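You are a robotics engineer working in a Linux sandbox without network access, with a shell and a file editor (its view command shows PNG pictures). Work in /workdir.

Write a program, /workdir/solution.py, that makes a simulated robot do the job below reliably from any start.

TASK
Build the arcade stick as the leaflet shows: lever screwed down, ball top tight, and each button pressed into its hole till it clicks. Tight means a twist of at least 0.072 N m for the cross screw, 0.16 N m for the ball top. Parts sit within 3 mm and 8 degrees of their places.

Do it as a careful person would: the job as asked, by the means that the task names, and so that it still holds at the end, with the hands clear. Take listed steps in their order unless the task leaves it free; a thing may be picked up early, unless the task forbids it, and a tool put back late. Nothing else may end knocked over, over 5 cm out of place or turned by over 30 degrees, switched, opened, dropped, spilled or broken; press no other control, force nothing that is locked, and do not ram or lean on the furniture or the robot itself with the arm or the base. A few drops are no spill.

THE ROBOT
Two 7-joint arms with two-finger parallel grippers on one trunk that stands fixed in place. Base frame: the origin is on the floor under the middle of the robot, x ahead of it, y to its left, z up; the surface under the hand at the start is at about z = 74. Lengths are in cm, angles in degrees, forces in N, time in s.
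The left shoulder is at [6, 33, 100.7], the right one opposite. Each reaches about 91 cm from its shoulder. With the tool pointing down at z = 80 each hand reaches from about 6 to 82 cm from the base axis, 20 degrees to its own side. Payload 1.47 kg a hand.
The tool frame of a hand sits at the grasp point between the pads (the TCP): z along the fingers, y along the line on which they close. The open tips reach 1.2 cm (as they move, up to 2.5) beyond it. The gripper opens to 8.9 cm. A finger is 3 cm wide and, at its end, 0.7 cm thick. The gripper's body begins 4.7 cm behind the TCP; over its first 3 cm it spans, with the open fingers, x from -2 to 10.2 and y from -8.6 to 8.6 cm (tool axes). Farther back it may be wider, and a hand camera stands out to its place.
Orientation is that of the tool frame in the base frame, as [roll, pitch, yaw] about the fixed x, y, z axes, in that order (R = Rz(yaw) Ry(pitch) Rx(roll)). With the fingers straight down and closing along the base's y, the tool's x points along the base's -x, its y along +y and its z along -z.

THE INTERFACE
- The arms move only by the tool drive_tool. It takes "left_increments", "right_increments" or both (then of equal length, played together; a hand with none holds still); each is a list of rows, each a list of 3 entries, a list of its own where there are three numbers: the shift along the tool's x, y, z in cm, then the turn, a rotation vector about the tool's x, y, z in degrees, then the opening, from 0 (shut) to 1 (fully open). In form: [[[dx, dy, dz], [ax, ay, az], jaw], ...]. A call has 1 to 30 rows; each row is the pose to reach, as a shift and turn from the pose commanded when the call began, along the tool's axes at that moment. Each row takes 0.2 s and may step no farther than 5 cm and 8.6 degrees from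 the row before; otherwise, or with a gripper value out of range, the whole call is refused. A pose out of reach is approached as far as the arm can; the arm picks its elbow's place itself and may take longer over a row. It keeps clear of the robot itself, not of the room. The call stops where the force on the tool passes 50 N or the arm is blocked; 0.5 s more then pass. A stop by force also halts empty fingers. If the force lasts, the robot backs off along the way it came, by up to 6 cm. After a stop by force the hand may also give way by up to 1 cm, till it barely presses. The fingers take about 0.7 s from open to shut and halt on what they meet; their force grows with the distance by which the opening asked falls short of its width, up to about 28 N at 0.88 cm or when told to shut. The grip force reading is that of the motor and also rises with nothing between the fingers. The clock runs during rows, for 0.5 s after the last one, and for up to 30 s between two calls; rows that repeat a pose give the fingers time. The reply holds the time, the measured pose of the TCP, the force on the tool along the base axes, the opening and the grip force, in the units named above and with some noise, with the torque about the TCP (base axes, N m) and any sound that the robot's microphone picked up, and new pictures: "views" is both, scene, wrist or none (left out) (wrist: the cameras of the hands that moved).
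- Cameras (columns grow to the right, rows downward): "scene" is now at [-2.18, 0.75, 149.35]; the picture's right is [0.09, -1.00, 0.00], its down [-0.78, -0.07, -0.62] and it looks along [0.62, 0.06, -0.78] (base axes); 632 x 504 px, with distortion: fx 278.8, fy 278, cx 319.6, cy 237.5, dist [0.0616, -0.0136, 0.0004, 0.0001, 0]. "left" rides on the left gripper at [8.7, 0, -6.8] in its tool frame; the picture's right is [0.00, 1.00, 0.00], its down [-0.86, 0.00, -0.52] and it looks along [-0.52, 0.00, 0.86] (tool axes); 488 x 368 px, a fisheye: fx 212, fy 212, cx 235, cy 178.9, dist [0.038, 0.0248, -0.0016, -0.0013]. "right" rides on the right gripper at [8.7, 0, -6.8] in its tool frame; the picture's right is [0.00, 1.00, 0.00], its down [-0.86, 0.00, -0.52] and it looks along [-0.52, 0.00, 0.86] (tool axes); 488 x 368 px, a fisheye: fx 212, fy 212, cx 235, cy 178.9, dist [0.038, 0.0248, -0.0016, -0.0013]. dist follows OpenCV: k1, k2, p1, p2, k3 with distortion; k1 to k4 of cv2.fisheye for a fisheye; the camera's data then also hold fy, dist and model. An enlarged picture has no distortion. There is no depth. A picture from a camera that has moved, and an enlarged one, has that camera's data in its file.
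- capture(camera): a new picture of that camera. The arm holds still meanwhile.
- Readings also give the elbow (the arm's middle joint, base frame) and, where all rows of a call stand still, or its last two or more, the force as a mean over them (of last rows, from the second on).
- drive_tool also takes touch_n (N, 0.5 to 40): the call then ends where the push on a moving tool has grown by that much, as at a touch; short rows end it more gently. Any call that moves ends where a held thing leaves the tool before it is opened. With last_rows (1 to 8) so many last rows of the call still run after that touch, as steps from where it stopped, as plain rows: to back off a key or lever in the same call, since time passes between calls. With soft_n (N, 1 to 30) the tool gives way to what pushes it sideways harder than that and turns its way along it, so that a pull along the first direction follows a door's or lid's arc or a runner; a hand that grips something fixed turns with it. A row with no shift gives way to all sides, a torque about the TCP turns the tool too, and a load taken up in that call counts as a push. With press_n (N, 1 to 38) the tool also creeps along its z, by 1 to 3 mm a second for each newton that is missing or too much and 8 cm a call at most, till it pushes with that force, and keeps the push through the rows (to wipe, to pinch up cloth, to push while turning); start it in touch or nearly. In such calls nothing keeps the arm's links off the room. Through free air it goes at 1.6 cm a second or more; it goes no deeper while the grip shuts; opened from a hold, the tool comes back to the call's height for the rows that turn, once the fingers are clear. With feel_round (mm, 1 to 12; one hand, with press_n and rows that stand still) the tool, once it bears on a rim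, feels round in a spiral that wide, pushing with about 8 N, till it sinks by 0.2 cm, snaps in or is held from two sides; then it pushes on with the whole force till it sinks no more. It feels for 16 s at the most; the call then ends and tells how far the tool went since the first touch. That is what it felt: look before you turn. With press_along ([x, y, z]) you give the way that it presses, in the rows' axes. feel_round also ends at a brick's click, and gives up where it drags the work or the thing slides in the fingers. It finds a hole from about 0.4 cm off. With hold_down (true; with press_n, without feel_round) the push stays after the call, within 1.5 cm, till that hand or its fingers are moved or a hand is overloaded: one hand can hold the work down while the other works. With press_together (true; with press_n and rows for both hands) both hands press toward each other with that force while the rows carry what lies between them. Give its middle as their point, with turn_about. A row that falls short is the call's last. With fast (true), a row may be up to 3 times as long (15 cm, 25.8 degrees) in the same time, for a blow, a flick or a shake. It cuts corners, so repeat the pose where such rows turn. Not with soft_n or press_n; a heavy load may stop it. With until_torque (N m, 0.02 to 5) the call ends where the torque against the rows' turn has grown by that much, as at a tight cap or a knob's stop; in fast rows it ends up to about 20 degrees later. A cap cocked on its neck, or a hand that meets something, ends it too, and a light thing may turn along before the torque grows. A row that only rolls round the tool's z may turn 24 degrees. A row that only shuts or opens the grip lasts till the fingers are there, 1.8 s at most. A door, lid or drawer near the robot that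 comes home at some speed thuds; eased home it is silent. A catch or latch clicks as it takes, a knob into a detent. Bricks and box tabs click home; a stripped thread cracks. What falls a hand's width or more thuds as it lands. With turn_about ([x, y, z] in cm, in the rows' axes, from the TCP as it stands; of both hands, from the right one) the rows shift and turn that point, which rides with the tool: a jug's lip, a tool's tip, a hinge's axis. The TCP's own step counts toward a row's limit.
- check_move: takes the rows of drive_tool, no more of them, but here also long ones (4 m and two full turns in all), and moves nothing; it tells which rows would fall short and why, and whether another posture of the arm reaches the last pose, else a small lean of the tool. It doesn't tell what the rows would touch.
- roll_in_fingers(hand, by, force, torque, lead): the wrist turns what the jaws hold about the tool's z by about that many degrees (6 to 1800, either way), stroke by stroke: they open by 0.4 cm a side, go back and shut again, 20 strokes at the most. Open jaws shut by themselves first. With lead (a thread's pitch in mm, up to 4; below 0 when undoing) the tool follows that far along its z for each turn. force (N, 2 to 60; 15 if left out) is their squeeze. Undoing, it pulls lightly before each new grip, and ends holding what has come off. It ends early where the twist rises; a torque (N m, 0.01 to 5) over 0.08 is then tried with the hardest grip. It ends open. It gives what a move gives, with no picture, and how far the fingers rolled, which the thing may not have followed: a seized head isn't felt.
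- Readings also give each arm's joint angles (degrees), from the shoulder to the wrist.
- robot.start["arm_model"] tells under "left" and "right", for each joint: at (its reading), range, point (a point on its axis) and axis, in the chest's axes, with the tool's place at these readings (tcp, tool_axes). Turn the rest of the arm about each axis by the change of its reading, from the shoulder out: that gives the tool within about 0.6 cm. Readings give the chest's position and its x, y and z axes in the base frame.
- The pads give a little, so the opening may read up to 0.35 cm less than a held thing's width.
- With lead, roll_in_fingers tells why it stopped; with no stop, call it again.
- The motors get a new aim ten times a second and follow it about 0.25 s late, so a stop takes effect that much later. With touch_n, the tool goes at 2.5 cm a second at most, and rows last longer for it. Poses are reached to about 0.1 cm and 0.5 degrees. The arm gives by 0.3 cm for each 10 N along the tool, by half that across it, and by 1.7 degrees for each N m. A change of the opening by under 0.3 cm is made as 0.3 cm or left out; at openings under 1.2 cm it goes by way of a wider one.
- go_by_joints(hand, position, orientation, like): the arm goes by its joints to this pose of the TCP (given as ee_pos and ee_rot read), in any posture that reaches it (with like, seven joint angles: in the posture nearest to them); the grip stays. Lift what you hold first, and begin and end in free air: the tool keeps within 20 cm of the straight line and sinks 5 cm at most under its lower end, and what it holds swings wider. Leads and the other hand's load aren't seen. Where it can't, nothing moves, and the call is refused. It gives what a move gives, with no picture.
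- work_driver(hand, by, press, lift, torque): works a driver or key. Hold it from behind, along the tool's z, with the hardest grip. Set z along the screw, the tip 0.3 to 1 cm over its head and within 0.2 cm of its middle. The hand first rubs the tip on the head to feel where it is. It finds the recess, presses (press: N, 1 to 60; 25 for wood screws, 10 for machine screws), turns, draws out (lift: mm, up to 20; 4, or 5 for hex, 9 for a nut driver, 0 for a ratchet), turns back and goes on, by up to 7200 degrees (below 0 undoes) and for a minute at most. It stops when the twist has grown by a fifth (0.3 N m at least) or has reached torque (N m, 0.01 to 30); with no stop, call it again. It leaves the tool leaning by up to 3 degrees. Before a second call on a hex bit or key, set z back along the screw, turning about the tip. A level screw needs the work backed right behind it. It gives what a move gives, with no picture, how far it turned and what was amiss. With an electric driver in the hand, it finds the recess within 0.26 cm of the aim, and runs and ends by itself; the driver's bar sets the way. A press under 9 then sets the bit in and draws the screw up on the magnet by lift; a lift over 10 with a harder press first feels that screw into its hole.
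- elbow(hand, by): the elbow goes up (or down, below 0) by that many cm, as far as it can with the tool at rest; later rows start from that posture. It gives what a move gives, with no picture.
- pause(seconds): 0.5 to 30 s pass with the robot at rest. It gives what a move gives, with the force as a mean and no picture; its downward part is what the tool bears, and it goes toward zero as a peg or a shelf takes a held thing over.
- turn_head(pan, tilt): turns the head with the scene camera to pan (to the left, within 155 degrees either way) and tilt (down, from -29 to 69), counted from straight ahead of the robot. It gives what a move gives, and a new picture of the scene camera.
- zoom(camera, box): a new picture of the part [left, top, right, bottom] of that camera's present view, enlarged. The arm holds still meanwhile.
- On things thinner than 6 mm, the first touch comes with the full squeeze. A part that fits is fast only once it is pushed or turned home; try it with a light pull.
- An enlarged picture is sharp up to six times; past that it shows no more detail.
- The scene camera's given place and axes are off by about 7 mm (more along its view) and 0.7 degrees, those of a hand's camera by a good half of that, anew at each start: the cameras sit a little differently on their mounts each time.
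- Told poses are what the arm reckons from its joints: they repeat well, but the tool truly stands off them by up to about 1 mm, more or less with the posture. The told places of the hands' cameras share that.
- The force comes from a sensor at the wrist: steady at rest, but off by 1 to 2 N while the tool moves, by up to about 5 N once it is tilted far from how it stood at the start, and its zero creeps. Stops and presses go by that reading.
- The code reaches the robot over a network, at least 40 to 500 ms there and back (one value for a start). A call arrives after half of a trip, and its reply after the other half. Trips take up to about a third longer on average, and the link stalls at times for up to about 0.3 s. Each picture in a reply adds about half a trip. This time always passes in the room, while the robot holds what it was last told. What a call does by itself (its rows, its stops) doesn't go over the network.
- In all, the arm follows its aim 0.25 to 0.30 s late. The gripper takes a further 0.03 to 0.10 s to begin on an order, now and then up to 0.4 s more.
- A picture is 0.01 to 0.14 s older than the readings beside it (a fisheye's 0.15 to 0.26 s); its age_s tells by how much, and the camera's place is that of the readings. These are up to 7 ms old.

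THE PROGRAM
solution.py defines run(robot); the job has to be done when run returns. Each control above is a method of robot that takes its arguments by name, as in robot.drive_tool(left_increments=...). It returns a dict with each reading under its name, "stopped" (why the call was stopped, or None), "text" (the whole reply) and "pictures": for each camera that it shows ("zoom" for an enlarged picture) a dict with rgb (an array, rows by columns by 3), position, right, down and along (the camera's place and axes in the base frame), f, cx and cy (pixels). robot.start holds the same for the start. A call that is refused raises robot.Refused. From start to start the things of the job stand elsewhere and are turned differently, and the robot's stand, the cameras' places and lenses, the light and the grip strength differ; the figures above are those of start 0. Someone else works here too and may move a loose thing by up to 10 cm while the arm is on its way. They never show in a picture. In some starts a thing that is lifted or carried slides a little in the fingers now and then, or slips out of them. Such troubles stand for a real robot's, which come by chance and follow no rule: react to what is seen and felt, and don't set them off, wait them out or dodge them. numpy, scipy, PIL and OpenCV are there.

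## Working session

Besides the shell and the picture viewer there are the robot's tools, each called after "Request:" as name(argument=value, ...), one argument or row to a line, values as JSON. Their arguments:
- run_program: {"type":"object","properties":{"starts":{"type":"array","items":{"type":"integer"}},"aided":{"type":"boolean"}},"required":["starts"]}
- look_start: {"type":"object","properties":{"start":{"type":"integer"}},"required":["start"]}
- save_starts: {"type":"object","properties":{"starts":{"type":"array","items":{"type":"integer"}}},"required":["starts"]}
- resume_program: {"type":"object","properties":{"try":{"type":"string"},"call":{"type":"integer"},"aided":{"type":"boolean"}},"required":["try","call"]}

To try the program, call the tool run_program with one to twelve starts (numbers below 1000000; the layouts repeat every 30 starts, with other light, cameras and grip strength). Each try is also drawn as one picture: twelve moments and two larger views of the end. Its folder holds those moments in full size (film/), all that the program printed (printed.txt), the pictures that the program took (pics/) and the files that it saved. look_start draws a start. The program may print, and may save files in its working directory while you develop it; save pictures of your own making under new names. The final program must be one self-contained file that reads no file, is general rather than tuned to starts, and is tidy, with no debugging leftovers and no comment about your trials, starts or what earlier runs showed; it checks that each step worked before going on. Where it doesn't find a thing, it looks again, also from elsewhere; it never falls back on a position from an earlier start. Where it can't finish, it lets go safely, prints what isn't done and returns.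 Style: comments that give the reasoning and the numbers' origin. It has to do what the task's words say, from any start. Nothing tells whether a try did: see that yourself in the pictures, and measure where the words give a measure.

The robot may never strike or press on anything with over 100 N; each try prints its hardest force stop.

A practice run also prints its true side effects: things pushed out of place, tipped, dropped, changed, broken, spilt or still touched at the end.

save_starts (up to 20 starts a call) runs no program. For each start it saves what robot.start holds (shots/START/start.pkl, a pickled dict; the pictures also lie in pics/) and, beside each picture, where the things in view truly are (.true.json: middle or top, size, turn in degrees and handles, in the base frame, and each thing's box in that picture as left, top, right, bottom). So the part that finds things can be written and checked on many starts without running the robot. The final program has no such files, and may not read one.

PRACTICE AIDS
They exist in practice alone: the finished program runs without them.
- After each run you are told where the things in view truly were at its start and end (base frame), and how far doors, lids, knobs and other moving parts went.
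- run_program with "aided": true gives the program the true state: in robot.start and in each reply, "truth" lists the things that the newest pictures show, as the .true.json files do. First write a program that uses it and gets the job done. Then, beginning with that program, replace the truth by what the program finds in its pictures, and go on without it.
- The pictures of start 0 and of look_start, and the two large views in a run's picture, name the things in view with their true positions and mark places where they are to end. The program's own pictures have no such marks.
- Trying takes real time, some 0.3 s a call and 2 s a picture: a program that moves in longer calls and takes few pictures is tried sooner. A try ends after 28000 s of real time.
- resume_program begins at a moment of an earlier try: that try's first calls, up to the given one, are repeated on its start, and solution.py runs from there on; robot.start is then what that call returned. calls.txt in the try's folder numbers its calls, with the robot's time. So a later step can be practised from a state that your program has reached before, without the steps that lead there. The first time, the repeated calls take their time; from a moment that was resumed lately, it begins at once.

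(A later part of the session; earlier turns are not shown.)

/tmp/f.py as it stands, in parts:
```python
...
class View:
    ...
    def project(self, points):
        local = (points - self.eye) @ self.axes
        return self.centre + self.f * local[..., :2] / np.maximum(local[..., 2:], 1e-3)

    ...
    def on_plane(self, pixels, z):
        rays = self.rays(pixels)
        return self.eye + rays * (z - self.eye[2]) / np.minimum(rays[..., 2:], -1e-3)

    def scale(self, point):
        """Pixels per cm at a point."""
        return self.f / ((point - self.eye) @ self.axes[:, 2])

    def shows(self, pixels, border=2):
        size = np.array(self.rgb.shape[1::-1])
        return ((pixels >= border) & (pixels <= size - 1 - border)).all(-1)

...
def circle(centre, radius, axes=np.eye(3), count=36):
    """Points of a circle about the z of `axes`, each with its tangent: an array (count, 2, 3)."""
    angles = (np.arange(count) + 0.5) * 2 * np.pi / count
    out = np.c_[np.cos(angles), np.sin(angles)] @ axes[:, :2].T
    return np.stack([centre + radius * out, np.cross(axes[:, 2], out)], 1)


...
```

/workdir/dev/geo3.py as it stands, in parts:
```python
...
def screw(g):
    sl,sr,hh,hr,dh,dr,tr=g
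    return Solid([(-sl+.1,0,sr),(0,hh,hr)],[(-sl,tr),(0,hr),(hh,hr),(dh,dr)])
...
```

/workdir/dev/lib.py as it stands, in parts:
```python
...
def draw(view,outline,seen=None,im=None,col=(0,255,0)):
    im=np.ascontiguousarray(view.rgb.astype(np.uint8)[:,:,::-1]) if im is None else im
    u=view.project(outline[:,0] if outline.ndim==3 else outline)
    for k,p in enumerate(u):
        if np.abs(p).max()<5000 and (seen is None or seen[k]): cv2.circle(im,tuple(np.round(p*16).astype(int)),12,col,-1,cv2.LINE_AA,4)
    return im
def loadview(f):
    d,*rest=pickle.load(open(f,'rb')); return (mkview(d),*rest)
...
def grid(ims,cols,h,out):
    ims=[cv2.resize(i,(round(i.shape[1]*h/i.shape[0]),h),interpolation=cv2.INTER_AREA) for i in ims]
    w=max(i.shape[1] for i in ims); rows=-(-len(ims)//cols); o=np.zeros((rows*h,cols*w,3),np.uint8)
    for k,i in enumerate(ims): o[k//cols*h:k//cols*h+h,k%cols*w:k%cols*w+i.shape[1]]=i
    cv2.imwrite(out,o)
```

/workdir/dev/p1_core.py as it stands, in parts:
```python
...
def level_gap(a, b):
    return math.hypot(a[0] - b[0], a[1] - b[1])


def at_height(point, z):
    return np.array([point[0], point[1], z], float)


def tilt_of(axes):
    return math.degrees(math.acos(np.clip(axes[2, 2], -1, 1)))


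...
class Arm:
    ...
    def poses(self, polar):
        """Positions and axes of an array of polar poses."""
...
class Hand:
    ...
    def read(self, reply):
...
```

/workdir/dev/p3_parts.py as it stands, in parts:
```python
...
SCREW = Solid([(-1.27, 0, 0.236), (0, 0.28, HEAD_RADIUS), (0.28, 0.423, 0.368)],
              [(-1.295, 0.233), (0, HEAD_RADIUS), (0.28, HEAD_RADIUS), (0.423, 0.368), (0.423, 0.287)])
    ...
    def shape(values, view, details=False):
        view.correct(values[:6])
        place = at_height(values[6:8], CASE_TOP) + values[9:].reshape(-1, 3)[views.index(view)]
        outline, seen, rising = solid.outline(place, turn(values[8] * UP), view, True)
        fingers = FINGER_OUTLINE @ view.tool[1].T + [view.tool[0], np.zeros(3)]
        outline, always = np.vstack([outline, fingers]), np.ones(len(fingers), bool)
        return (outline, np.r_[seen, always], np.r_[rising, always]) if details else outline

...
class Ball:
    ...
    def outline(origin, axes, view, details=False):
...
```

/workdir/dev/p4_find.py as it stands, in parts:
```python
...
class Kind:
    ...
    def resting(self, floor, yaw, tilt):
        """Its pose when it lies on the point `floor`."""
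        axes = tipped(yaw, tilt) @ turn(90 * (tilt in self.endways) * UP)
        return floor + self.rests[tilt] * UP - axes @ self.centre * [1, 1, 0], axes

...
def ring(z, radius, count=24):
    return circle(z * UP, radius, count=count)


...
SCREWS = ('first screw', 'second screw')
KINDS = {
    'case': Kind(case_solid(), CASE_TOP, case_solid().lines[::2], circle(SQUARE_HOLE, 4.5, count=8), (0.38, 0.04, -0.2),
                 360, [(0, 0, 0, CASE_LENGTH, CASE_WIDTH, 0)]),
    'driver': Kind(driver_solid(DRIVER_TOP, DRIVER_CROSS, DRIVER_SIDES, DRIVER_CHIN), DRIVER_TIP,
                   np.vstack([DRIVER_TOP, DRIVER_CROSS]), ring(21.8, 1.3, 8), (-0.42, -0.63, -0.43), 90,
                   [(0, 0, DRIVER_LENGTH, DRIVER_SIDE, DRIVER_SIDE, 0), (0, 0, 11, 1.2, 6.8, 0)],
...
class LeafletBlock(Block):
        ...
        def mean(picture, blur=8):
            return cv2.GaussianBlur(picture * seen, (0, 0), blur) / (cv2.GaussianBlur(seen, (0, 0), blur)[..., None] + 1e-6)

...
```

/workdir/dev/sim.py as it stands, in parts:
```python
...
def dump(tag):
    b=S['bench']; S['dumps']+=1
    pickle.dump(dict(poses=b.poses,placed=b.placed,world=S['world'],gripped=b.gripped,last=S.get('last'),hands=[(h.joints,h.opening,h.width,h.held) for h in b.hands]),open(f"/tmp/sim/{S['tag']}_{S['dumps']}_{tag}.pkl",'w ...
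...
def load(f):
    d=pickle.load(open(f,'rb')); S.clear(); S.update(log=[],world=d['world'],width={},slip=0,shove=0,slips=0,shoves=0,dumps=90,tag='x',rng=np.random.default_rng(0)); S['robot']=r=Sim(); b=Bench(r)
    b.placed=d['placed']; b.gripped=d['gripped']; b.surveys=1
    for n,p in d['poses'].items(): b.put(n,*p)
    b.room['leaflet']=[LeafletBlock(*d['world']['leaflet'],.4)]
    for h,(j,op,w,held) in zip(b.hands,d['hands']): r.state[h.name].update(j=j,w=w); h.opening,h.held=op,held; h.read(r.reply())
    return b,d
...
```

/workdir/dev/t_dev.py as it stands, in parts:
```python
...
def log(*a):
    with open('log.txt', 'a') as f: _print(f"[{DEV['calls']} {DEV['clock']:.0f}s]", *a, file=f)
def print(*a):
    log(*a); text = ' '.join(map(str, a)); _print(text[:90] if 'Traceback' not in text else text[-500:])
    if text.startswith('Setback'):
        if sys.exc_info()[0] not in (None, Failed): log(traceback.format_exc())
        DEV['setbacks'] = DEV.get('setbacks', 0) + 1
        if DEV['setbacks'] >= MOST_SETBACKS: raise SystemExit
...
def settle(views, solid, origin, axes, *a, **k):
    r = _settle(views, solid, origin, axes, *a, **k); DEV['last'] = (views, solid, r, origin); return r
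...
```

```bash
cd /workdir/dev && sed -n 1,60p p3_parts.py; cat <<'E' | ./r.sh
ims=[];keep=[]
for s in (321,303,302,306,307,320):
    for f in sorted(glob.glob(f'/workdir/runs/059_start{s}/v*screw.pkl')):
        v,o,A,o0,T=loadview(f)
        if 'held' in f: continue
        for sc in T.get('screws',[]):
            c=np.array(sc['centre'])
            p=v.project(c)
            if c[2]>78 and v.shows(p,30):
                keep.append((f,c,sc.get('tilt'),sc.get('yaw')))
                im=bgr(v); cv2.circle(im,tuple(p.astype(int)),int(1.3*v.scale(c)),(0,255,0),1)
                cv2.putText(im,f'{s} {os.path.basename(f)[1:10]} {c[2]:.1f} {sc.get("tilt")}',(5,22),0,.7,(0,0,255),2)
                ims.append(im)
print(len(ims)); print(T['screws'])
grid(ims[:48],8,220,'/tmp/a.jpg')
E
```

```text
# ---------------------------------------------------------------- the parts
# All sizes were measured by fitting these outlines to close pictures from several sides.

# The case's frame lies in the middle of its top, with x from the lever's end to the buttons' end.
CASE_TOP = TABLE + 5.2
CASE_LENGTH, CASE_WIDTH = 29.0, 18.0
SQUARE_HOLE, SQUARE_SIDE = np.array([-8.0, 0, 0]), 3.48
SCREW_HOLES = [SQUARE_HOLE + [0, 3.4, 0], SQUARE_HOLE - [0, 3.4, 0]]
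# The buttons in the leaflet's order (steps 6 to 8), each with its hole's place and radius.
BUTTON_HOLES = {name: (np.array([x, y, 0.0]), radius) for name, x, y, radius in (
    ('white', 3.2, 6.4, 1.2), ('grey', 7.7, 6.4, 1.2),
    ('red', 2.0, 0.4, 1.5), ('yellow', 6.0, 1.6, 1.5), ('green', 10.2, 1.6, 1.5),
    ('blue', 1.4, -4.0, 1.5), ('orange', 5.6, -2.8, 1.5), ('pink', 9.8, -2.8, 1.5))}


def case_solid(filled=()):
    """The case's top: the cream disc, and the dark holes that aren't `filled` yet."""
    disc = circle(np.array([-7.7, -0.05, 0]), 5.6, count=48)
    holes = [circle(place, radius, count=20) for name, (place, radius) in BUTTON_HOLES.items() if name not in filled]
    if 'lever' not in filled:
        holes += [rectangle(SQUARE_HOLE, SQUARE_SIDE, SQUARE_SIDE, np.eye(3), 8)]
        holes += [circle(place, 0.25, count=10) for place in SCREW_HOLES]
    lines = np.vstack([disc] + holes)
    return Solid(lines=lines, rising=np.where(np.arange(len(lines)) < len(disc), -1, 1))


# The lever's frame lies under its foot, with y along the plate.
PLATE_TOP, PLATE_WIDTH, PLATE_LENGTH = 3.25, 4.4, 8.8
LEVER_HEIGHT = 7.4
PLATE_OUTLINE = np.vstack([rectangle(PLATE_TOP * UP, PLATE_WIDTH, PLATE_LENGTH, np.eye(3), 14)]
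                          + [circle(np.array([0, y, PLATE_TOP]), 0.3, count=12) for y in (-3.4, 3.4)])
LEVER_BODY = 3.24       # the side of the cube under the plate; its edges are bevelled by 0.15
LEVER_UNDERSIDE = np.vstack(
    [rectangle(3.0 * UP, PLATE_WIDTH, PLATE_LENGTH, np.eye(3), 14), rectangle(0 * UP, 2.94, 2.94, np.eye(3), 6)]
    + [segment(np.array([x, y, 0.15]), np.array([x, y, 3.0]), 6) for x in (-1.62, 1.62) for y in (-1.62, 1.62)])
LEVER = Solid([(PLATE_TOP, 3.45, 0.9), (3.45, 6.35, 0.45), (6.35, LEVER_HEIGHT, 0.3)], [(3.45, 0.9), (6.35, 0.45)],
              [((-2.2, -4.4, 3.0), (2.2, 4.4, PLATE_TOP)), ((-1.62, -1.62, 0.15), (1.62, 1.62, 3.0))],
              np.vstack([PLATE_OUTLINE, LEVER_UNDERSIDE]))
PLATE_HOLE = Solid(lines=circle(np.zeros(3), 0.3, count=24), rising=1)

# A screw's frame lies under its head, with z from the tip to the head. Lying, it rests on the head's
# rim and on its tip, 80 degrees from upright.
SCREW_LENGTH, HEAD_RADIUS = 1.4, 0.448
SCREW = Solid([(-1.27, 0, 0.236), (0, 0.28, HEAD_RADIUS), (0.28, 0.423, 0.368)],
              [(-1.295, 0.233), (0, HEAD_RADIUS), (0.28, HEAD_RADIUS), (0.423, 0.368), (0.423, 0.287)])


def tipped(yaw, tilt):
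    """Axes of a part whose z leans by `tilt` toward the heading `yaw`."""
    return turn(yaw * UP) @ turn([0, tilt, 0])


# What the camera sees of the fully open fingers, in the tool frame: ends, outer and inner edges.
FINGER_OUTLINE = np.vstack([
    segment(*(np.array(edge) * [1, side, 1])[::-side], 5) for side in (1, -1) for edge in (
        ((1.5, 4.75, 1.0), (1.5, 5.2, 1.0)), ((1.5, 5.24, 0.9), (1.5, 5.24, -0.3)), ((-1.5, 4.48, -1.0), (-1.5, 4.48, 0.7)))])


143
[{'name': 'cross screw', 'centre': [42.4, 0.9, 79.5], 'size': [0.9, 0.9, 1.8], 'yaw': -83.0, 'tilt': 0, 'foot_top_z': [78.6, 80.4]}, {'name': 'cross screw', 'centre': [41.6, 7.6, 79.5], 'size': [0.9, 0.9, 1.8], 'yaw': 126.0, 'tilt': 0, 'foot_top_z': [78.6, 80.4]}]
```

View /tmp/a.jpg

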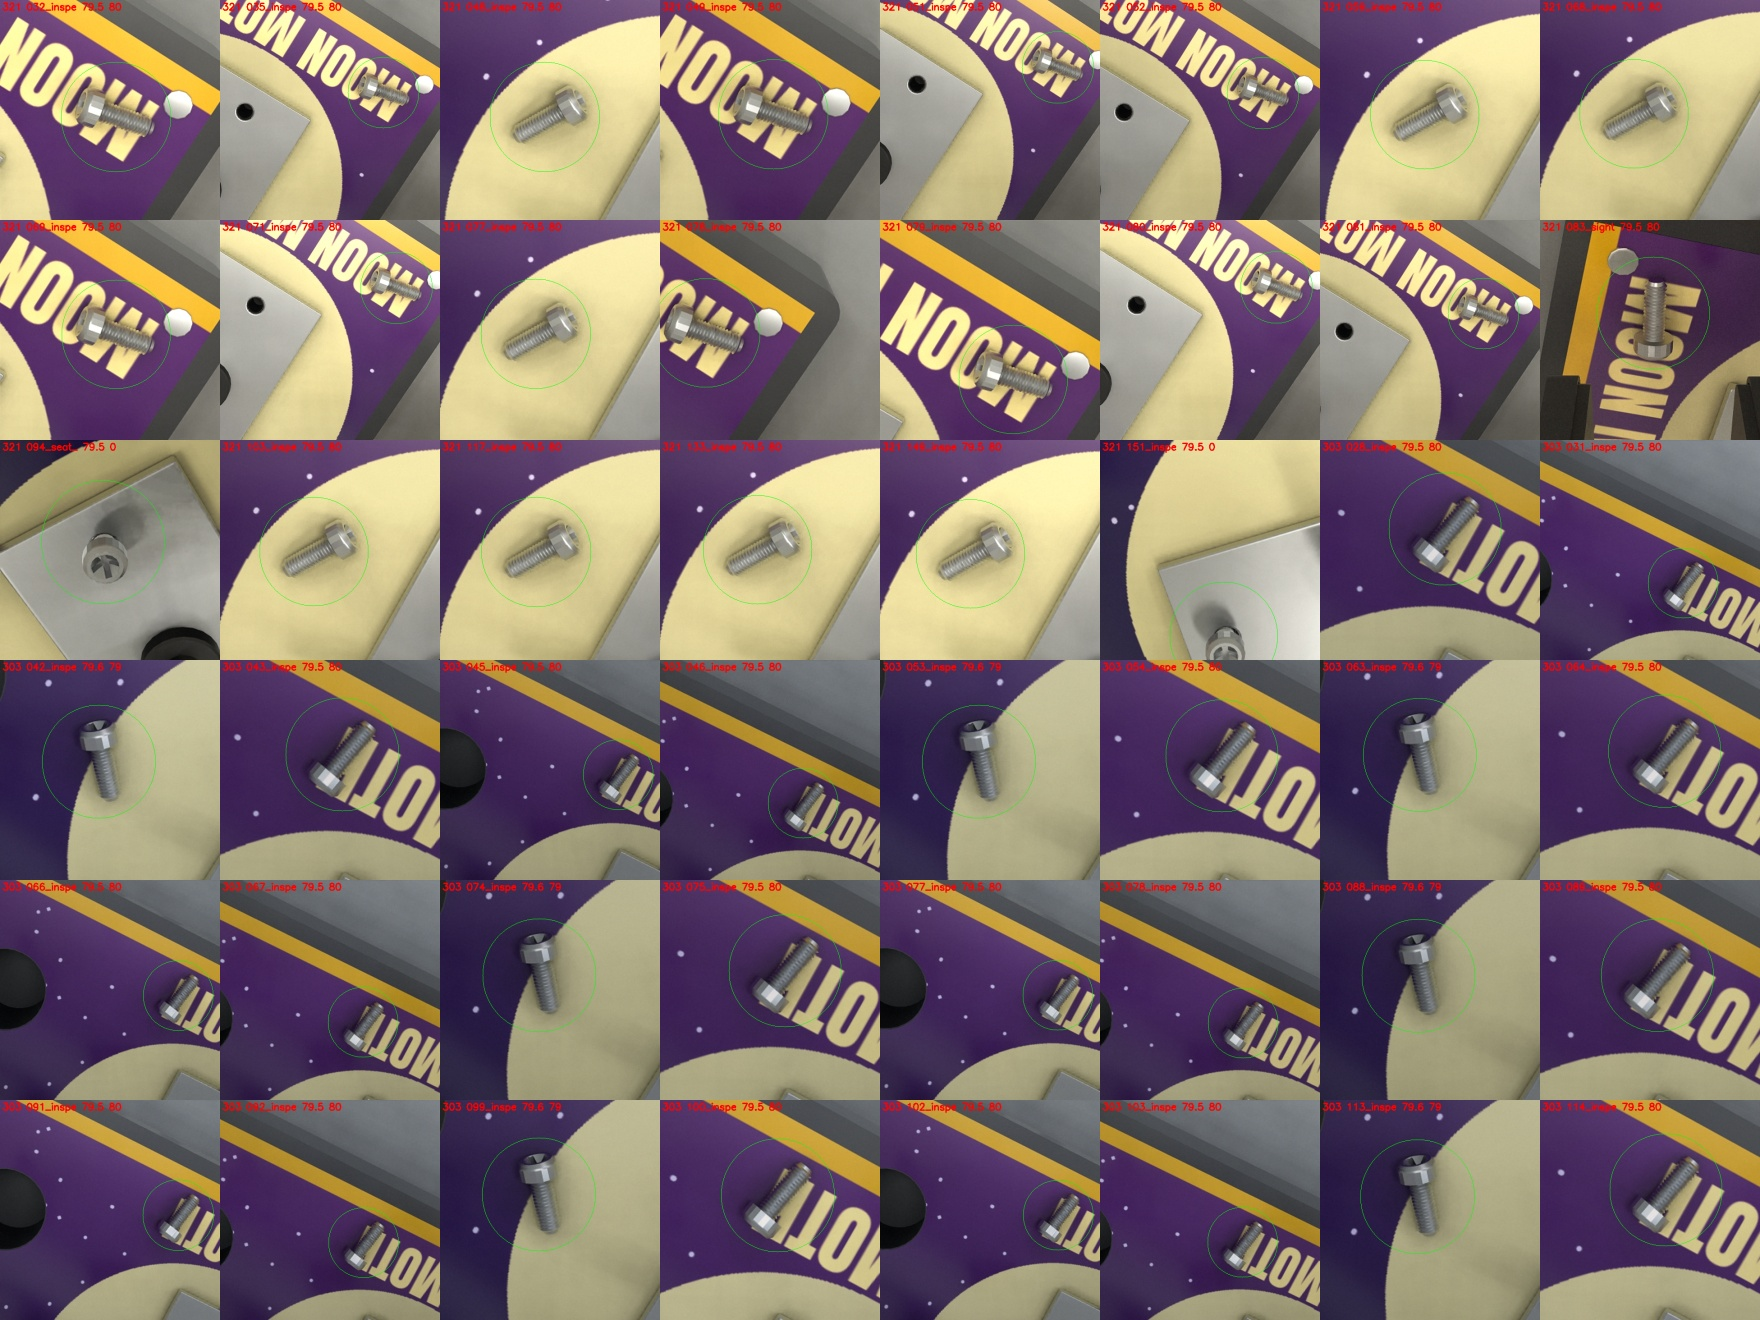

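```bash
cd /workdir/dev && cat > /tmp/ds_screw.py <<'E'
import hashlib
def dataset(runs):
    out=[];seen=set()
    for r in runs:
        for f in sorted(glob.glob(f'/workdir/runs/{r}/v*inspect*screw.pkl')):
            v,o,A,o0,T=loadview(f)
            mid=v.on_plane(np.array(v.rgb.shape[1::-1])/2-.5,o0[2])
            key=(r,tuple(np.round(v.eye/1.0)),tuple(np.round(mid)),round(v.f/100))
            if key in seen: continue
            seen.add(key)
            true=[sc for sc in T.get('screws',[]) if v.shows(v.project(np.array(sc['centre'])),-20)]
            out.append((f,mid,o0[2],true))
    return out
E
cat <<'E' | ./r.sh
exec(open('/tmp/ds_screw.py').read())
D=dataset([f'059_start{s}' for s in (321,303,302,306,307,320)])
pickle.dump(D,open('/tmp/ds059.pkl','wb'))
print(len(D), sum(z>78 for _,_,z,_ in D), sum(z>78 and len(t)>0 for _,_,z,t in D), sum(z<78 and len(t)>0 for _,_,z,t in D))
ims=[]
for f,mid,z,t in D:
    if z>78 and t:
        v=loadview(f)[0]; logs=np.log(cv2.GaussianBlur(v.rgb,(0,0),0.03*v.scale(mid))+10)
        ch=np.hypot(logs[...,0]-logs[...,1],logs[...,2]-logs[...,1])
        ims+=[bgr(v),cv2.cvtColor((255*np.exp(-(ch/.2)**2)).astype(np.uint8),cv2.COLOR_GRAY2BGR)]
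grid(ims[:64],8,200,'/tmp/a.jpg')
E
```

```text
154 79 43 58
```

View /tmp/a.jpg

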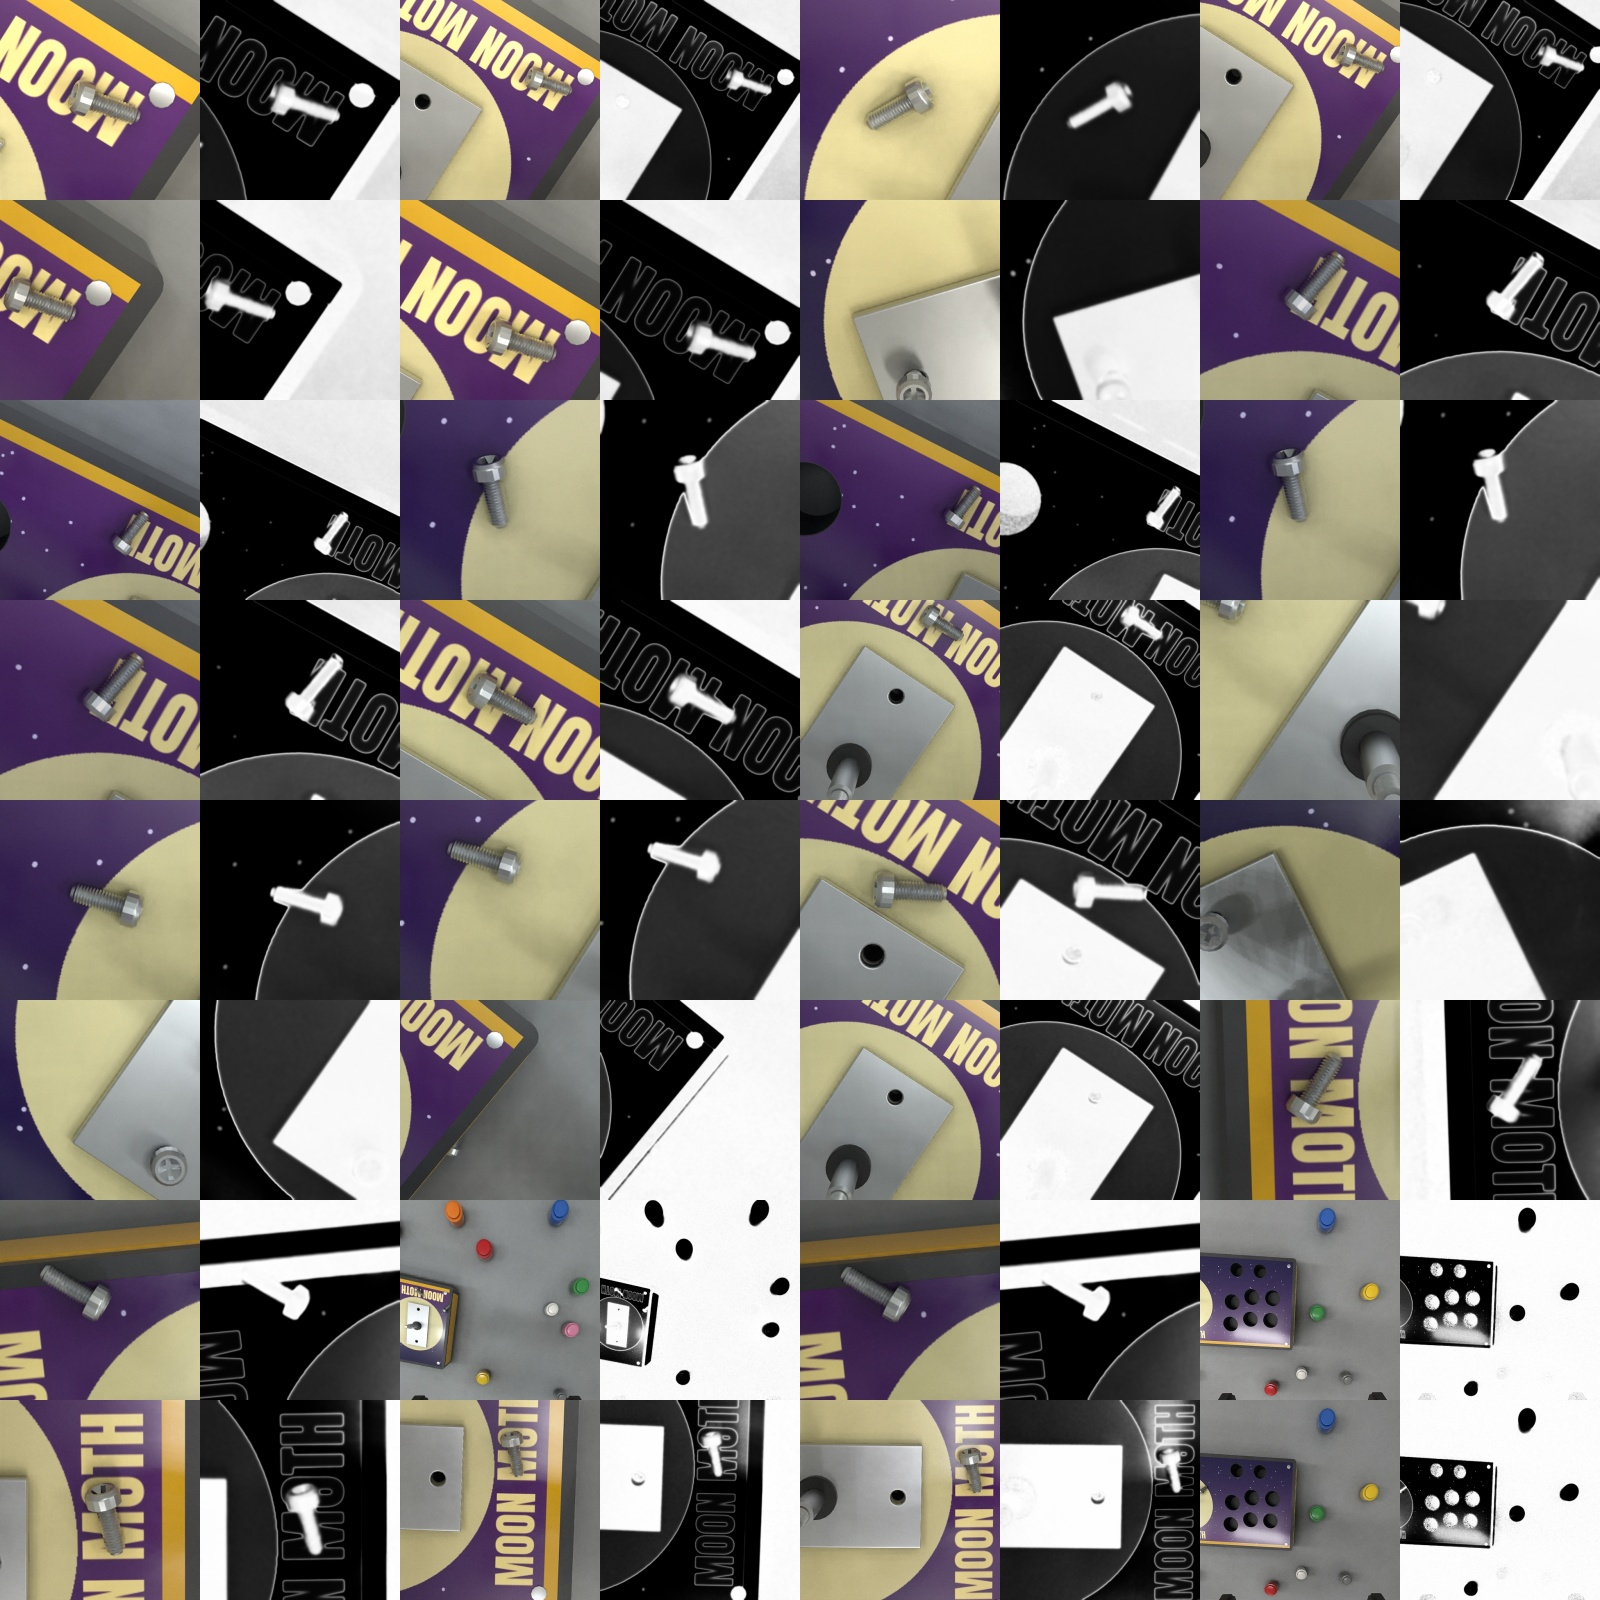

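```bash
cd /workdir/dev && cat > /tmp/t_sm.py <<'E'
def matches(view, poses, sig=0.2, blur=0.04, base=0.012):
    place = poses[0][0]
    scale, light = view.scale(place), np.log(view.rgb.mean(2) + 25)
    fine, coarse = (cv2.GaussianBlur(light, (0, 0), size * scale) for size in (0.02, 0.06))
    detail = cv2.GaussianBlur(np.abs(fine - coarse), (0, 0), 0.05 * scale)
    logs = np.log(view.rgb + 10)
    colourful = cv2.GaussianBlur(np.hypot(logs[..., 0] - logs[..., 1], logs[..., 2] - logs[..., 1]), (0, 0), blur * scale)
    shrink = 25 / scale
    m = detail / (detail + base) * (np.exp(-(colourful / sig) ** 2) if sig else 1)
    busy = cv2.resize(m, None, fx=shrink, fy=shrink, interpolation=cv2.INTER_AREA)
    matches.map = m
    rims = [np.vstack([ring(z, radius + 0.08, 16)[:, 0] for z in (bottom - 0.08, top + 0.08)])
            for bottom, top, radius in SCREW.cylinders]
    for origin, axes in poses:
        middle = origin + axes @ KINDS[SCREWS[0]].centre
        pattern = np.zeros((71, 71), np.float32)
        for rim in rims:
            pixels = 35 + shrink * (view.project(origin + rim @ axes.T) - view.project(middle))
            cv2.fillConvexPoly(pattern, cv2.convexHull(np.round(pixels).astype(np.int32)), 1)
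        scores = cv2.matchTemplate(cv2.copyMakeBorder(busy, *[15] * 4, cv2.BORDER_REPLICATE),
                                   cv2.GaussianBlur(pattern, (0, 0), 1), cv2.TM_CCOEFF_NORMED)
        _, score, _, corner = cv2.minMaxLoc(scores)
        yield score, origin + view.on_plane((np.add(corner, 35 - 15) + 0.5) / shrink - 0.5, middle[2]) - middle, axes
K=KINDS[SCREWS[0]]
def posesat(mid,z):
    floor=at_height(mid,79.2 if z>78 else 74)
    return [K.resting(floor,yaw,tilt) for tilt in K.rests for yaw in (range(0,360,6) if tilt%180 else (0,))]
E
cat <<'E' | ./r.sh
exec(open('/tmp/t_sm.py').read())
D=pickle.load(open('/tmp/ds059.pkl','rb'))
for sig in (0,.2,.28):
  res={}
  for f,mid,z,t in D:
    v=loadview(f)[0]
    if v.scale(mid)<30: continue
    s,o,A=max(matches(v,posesat(mid,z),sig),key=lambda m:m[0])
    c=o+A@K.centre
    t2=[x for x in t if v.shows(v.project(np.array(x['centre'])),0.9*v.scale(mid)) and abs(x['centre'][2]-z)<1.5 and x['tilt']>60]
    hit=any(level_gap(c,np.array(x['centre']))<.5 for x in t)
    res.setdefault(('case' if z>78 else 'table','hit' if hit else 'miss' if t2 else 'none'),[]).append(round(s,2))
  print('sig',sig)
  for k in sorted(res): print(' ',k,sorted(res[k]))
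E
```

```text
sig 0
  ('case', 'hit') [0.4, 0.4, 0.45, 0.61, 0.61, 0.62, 0.63, 0.63, 0.7, 0.72, 0.72, 0.79, 0.8, 0.85]
  ('case', 'miss') [0.35, 0.35, 0.4, 0.41, 0.42, 0.42, 0.44, 0.52, 0.55, 0.59, 0.64, 0.64, 0.64, 0.64, 0.65, 0.67, 0.69, 0.69, 0.7]
  ('case', 'none') [0.38, 0.39, 0.41, 0.43, 0.48, 0.5, 0.51, 0.52, 0.55, 0.55, 0.55, 0.56, 0.57, 0.57, 0.57, 0.57, 0.58, 0.58, 0.61, 0.62, 0.62, 0.62, 0.63, 0.64, 0.64, 0.67, 0.67, 0.68, 0.68, 0.69, 0.69, 0.74, 0.74, 0.74, 0.75, 0.75]
  ('table', 'hit') [0.76, 0.83, 0.85, 0.88, 0.88, 0.89, 0.89, 0.91, 0.91, 0.91, 0.91, 0.91, 0.91, 0.92, 0.92, 0.92, 0.92, 0.92, 0.92, 0.92, 0.92, 0.92, 0.92, 0.92, 0.92, 0.93, 0.93, 0.93, 0.93, 0.93, 0.93, 0.93, 0.93, 0.93, 0.93, 0.94, 0.94, 0.94, 0.94, 0.94, 0.94, 0.94, 0.94, 0.94, 0.94, 0.94, 0.94, 0.94, 0.94, 0.94, 0.94, 0.94, 0.94, 0.94, 0.95, 0.95]
  ('table', 'none') [0.24, 0.25, 0.25, 0.25, 0.26, 0.26, 0.26, 0.27, 0.28, 0.29, 0.3, 0.3, 0.32, 0.33, 0.35, 0.4, 0.61, 0.63, 0.65]
sig 0.2
  ('case', 'hit') [0.56, 0.69, 0.69, 0.72, 0.72, 0.73, 0.73, 0.75, 0.75, 0.75, 0.75, 0.75, 0.75, 0.75, 0.76, 0.76, 0.76, 0.76, 0.77, 0.79, 0.79, 0.8, 0.8, 0.8, 0.83, 0.83, 0.91]
  ('case', 'miss') [0.67, 0.67, 0.68, 0.75, 0.76, 0.8, 0.83]
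  ('case', 'none') [0.37, 0.38, 0.39, 0.4, 0.41, 0.42, 0.43, 0.43, 0.44, 0.46, 0.46, 0.47, 0.48, 0.48, 0.49, 0.5, 0.53, 0.53, 0.53, 0.56, 0.57, 0.59, 0.64, 0.7, 0.73, 0.73, 0.74, 0.77, 0.79, 0.8, 0.81, 0.81, 0.81, 0.82, 0.84]
  ('table', 'hit') [0.77, 0.83, 0.86, 0.88, 0.89, 0.89, 0.89, 0.89, 0.9, 0.9, 0.91, 0.91, 0.91, 0.91, 0.92, 0.92, 0.92, 0.92, 0.92, 0.92, 0.92, 0.92, 0.92, 0.92, 0.92, 0.93, 0.93, 0.93, 0.93, 0.93, 0.93, 0.93, 0.93, 0.93, 0.93, 0.93, 0.93, 0.93, 0.93, 0.94, 0.94, 0.94, 0.94, 0.94, 0.94, 0.94, 0.94, 0.94, 0.94, 0.94, 0.94, 0.94, 0.94, 0.94, 0.94, 0.95]
  ('table', 'none') [0.24, 0.25, 0.25, 0.25, 0.25, 0.26, 0.28, 0.28, 0.28, 0.29, 0.3, 0.3, 0.32, 0.34, 0.49, 0.54, 0.55, 0.56, 0.56]
sig 0.28
  ('case', 'hit') [0.55, 0.74, 0.74, 0.74, 0.75, 0.76, 0.76, 0.77, 0.77, 0.78, 0.78, 0.78, 0.78, 0.79, 0.79, 0.79, 0.8, 0.81, 0.82, 0.82, 0.82, 0.82, 0.83, 0.84, 0.87, 0.91]
  ('case', 'miss') [0.69, 0.69, 0.69, 0.72, 0.75, 0.76, 0.79, 0.81]
  ('case', 'none') [0.38, 0.4, 0.41, 0.41, 0.42, 0.43, 0.45, 0.46, 0.47, 0.48, 0.48, 0.48, 0.49, 0.49, 0.5, 0.5, 0.51, 0.51, 0.56, 0.57, 0.58, 0.6, 0.65, 0.7, 0.72, 0.72, 0.73, 0.76, 0.78, 0.78, 0.79, 0.8, 0.8, 0.8, 0.83]
  ('table', 'hit') [0.77, 0.83, 0.85, 0.88, 0.89, 0.89, 0.89, 0.9, 0.9, 0.91, 0.91, 0.91, 0.91, 0.91, 0.92, 0.92, 0.92, 0.92, 0.92, 0.92, 0.92, 0.92, 0.92, 0.92, 0.93, 0.93, 0.93, 0.93, 0.93, 0.93, 0.93, 0.93, 0.93, 0.93, 0.93, 0.93, 0.94, 0.94, 0.94, 0.94, 0.94, 0.94, 0.94, 0.94, 0.94, 0.94, 0.94, 0.94, 0.94, 0.94, 0.94, 0.94, 0.94, 0.94, 0.95, 0.95]
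  ('table', 'none') [0.24, 0.25, 0.25, 0.25, 0.25, 0.26, 0.27, 0.28, 0.28, 0.29, 0.3, 0.3, 0.32, 0.34, 0.49, 0.53, 0.55, 0.56, 0.57]
```

```bash
cd /workdir/dev && cat <<'E' | ./r.sh
exec(open('/tmp/t_sm.py').read())
D=pickle.load(open('/tmp/ds059.pkl','rb'))
ims=[]
for f,mid,z,t in D:
    v=loadview(f)[0]
    if v.scale(mid)<30 or z<78: continue
    s,o,A=max(matches(v,posesat(mid,z),.28),key=lambda m:m[0])
    c=o+A@K.centre
    t2=[x for x in t if v.shows(v.project(np.array(x['centre'])),0.9*v.scale(mid)) and abs(x['centre'][2]-z)<1.5 and x['tilt']>60]
    hit=any(level_gap(c,np.array(x['centre']))<.5 for x in t)
    if (hit and s<.76) or (not hit and s>.68):
        im=draw(v,*SCREW.outline(o,A,v,True)[:2]); cv2.putText(im,f'{s:.2f} t{tilt_of(A):.0f}',(5,30),0,1,(0,0,255),2)
        ims+=[im,cv2.cvtColor((255*matches.map).astype(np.uint8),cv2.COLOR_GRAY2BGR)]
print(len(ims))
grid(ims[:56],8,220,'/tmp/a.jpg')
E
```

```text
50
```

View /tmp/a.jpg

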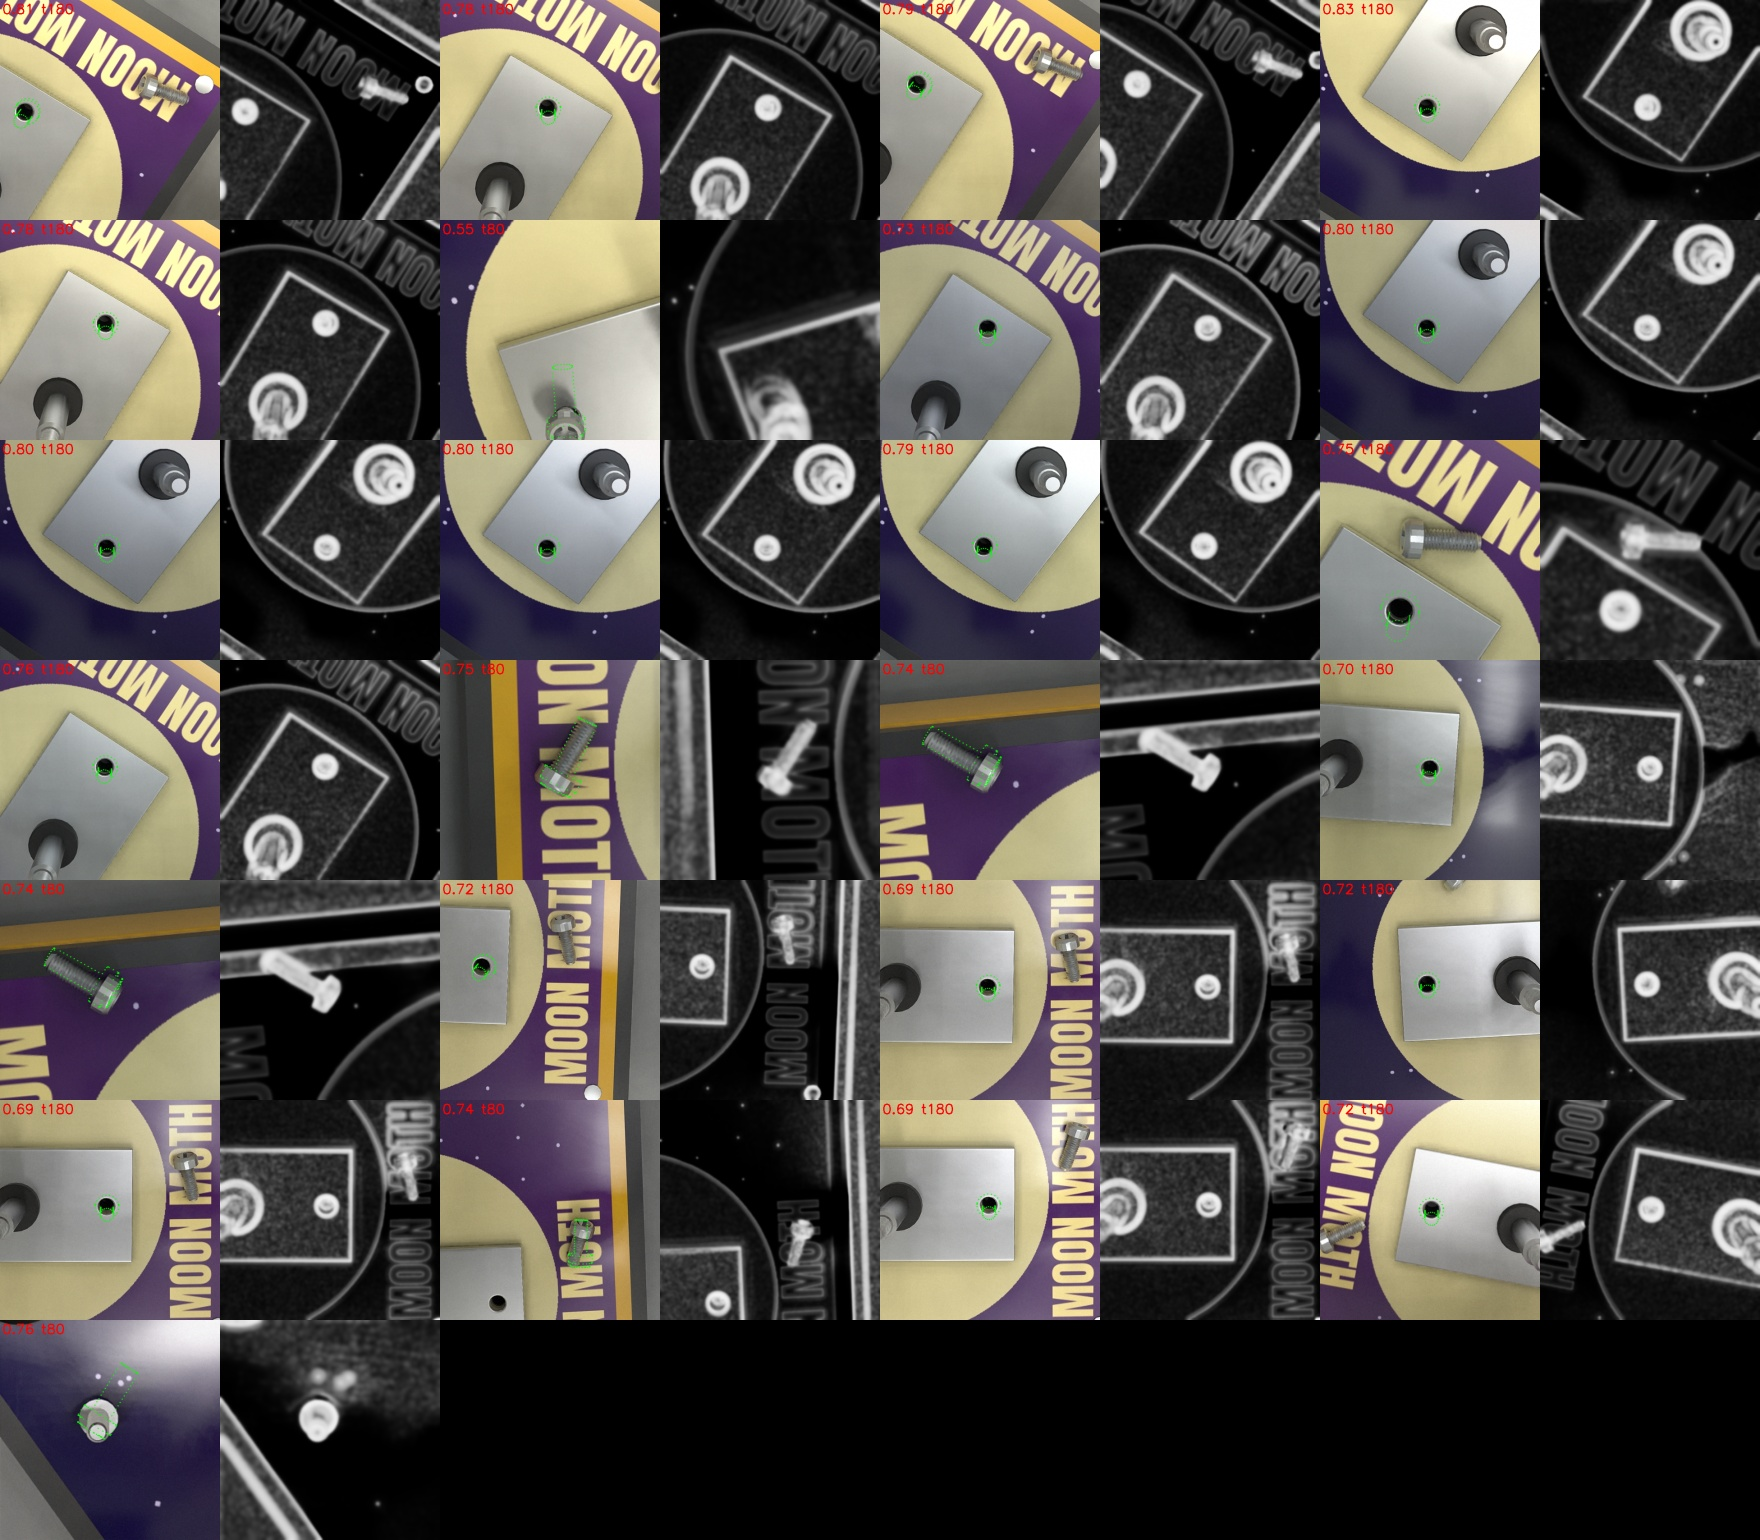

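```bash
cd /workdir/dev && cat <<'E' | ./r.sh
exec(open('/tmp/t_sm.py').read())
ims=[]
for s in (321,303,302,306,307,320):
    for f in sorted(glob.glob(f'/workdir/runs/059_start{s}/v*sight*screw.pkl')):
        v,o,A,o0,T=loadview(f)
        if o[2]<78: continue
        c=o+A@K.centre
        e=min((level_gap(c,np.array(x['centre'])) for x in T['screws']),default=9)
        q=settle([v],SCREW,o,A,.01*np.eye(3),[],(0.03,))[2]
        im=draw(v,*SCREW.outline(o,A,v,True)[:2]); cv2.putText(im,f'{s} {os.path.basename(f)[1:4]} e{e:.2f} q{q:.2f}',(5,30),0,.8,(0,0,255),2)
        ims.append(im)
print(len(ims)); grid(ims,6,300,'/tmp/a.jpg')
E
grep -h "Setback\|DROP" /workdir/runs/059_start30[267]/log.txt | cut -c1-200
```

```text
18
[211 352s] DROP [-7.3 -6.4  0. ] [51.9 14.  80.9] [([-7.9, -6.8, 0.3], 80)]
[211 352s] Setback: test drop.
[407 742s] DROP [-4.8 -1.7  0. ] [56.8 12.1 82.7] [([-7.8, -6.7, 0.3], 80), ([-2.2, -0.8, 0.3], 80)]
[407 742s] Setback: test drop.
[590 1129s] Setback: the first screw is nowhere to be seen.
[837 1634s] Setback: the fingers did not get hold of the second screw.
[968 1858s] Setback: the second screw has slipped out of the fingers.
[1126 2173s] Setback: the second screw is not where it was.
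[1282 2496s] Setback: the second screw is not where it was.
[1438 2823s] Setback: the second screw is not where it was.
[166 312s] Setback: the lever has slipped out of the fingers.
[364 692s] DROP [-7.8 -6.4  0. ] [57.2 -9.  81.1] [([23.4, -3.6, -4.9], 80), ([-8.0, -6.7, 0.3], 80)]
[364 692s] Setback: test drop.
[543 1055s] DROP [-11.9  -2.3   0. ] [ 52.6 -12.9  82.8] [([-13.6, -4.9, 0.3], 80), ([-7.9, -6.8, 0.3], 80)]
[543 1055s] Setback: test drop.
[712 1430s] Setback: the first screw is nowhere to be seen.
[912 1838s] Setback: test put down.
[1044 2075s] DROP [-8.8 -7.5  0. ] [ 58.  -10.1  84.1] [([-9.5, -10.0, -4.9], 80), ([-7.9, 3.3, 0.3], 0)]
[1044 2075s] Setback: test drop.
[249 427s] DROP [-6.6 -6.4  0. ] [48.2 -4.  80.6] [([-7.0, -6.5, 0.3], 80)]
[249 427s] Setback: test drop.
[467 837s] DROP [-5.7 -2.6  0. ] [52.1 -4.5 85.6] [([-6.9, -6.4, 0.3], 80), ([-3.5, 2.5, 0.3], 80)]
[467 837s] Setback: test drop.
[646 1184s] Setback: the first screw is nowhere to be seen.
[878 1686s] Setback: the first screw is nowhere to be seen.
[1152 2199s] Setback: test put down.
[1287 2403s] DROP [-5.1 -6.5  0. ] [48.2 -5.4 81.5] [([-5.8, -6.4, 0.3], 80), ([-7.9, 3.5, 0.3], 0)]
[1287 2403s] Setback: test drop.
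```

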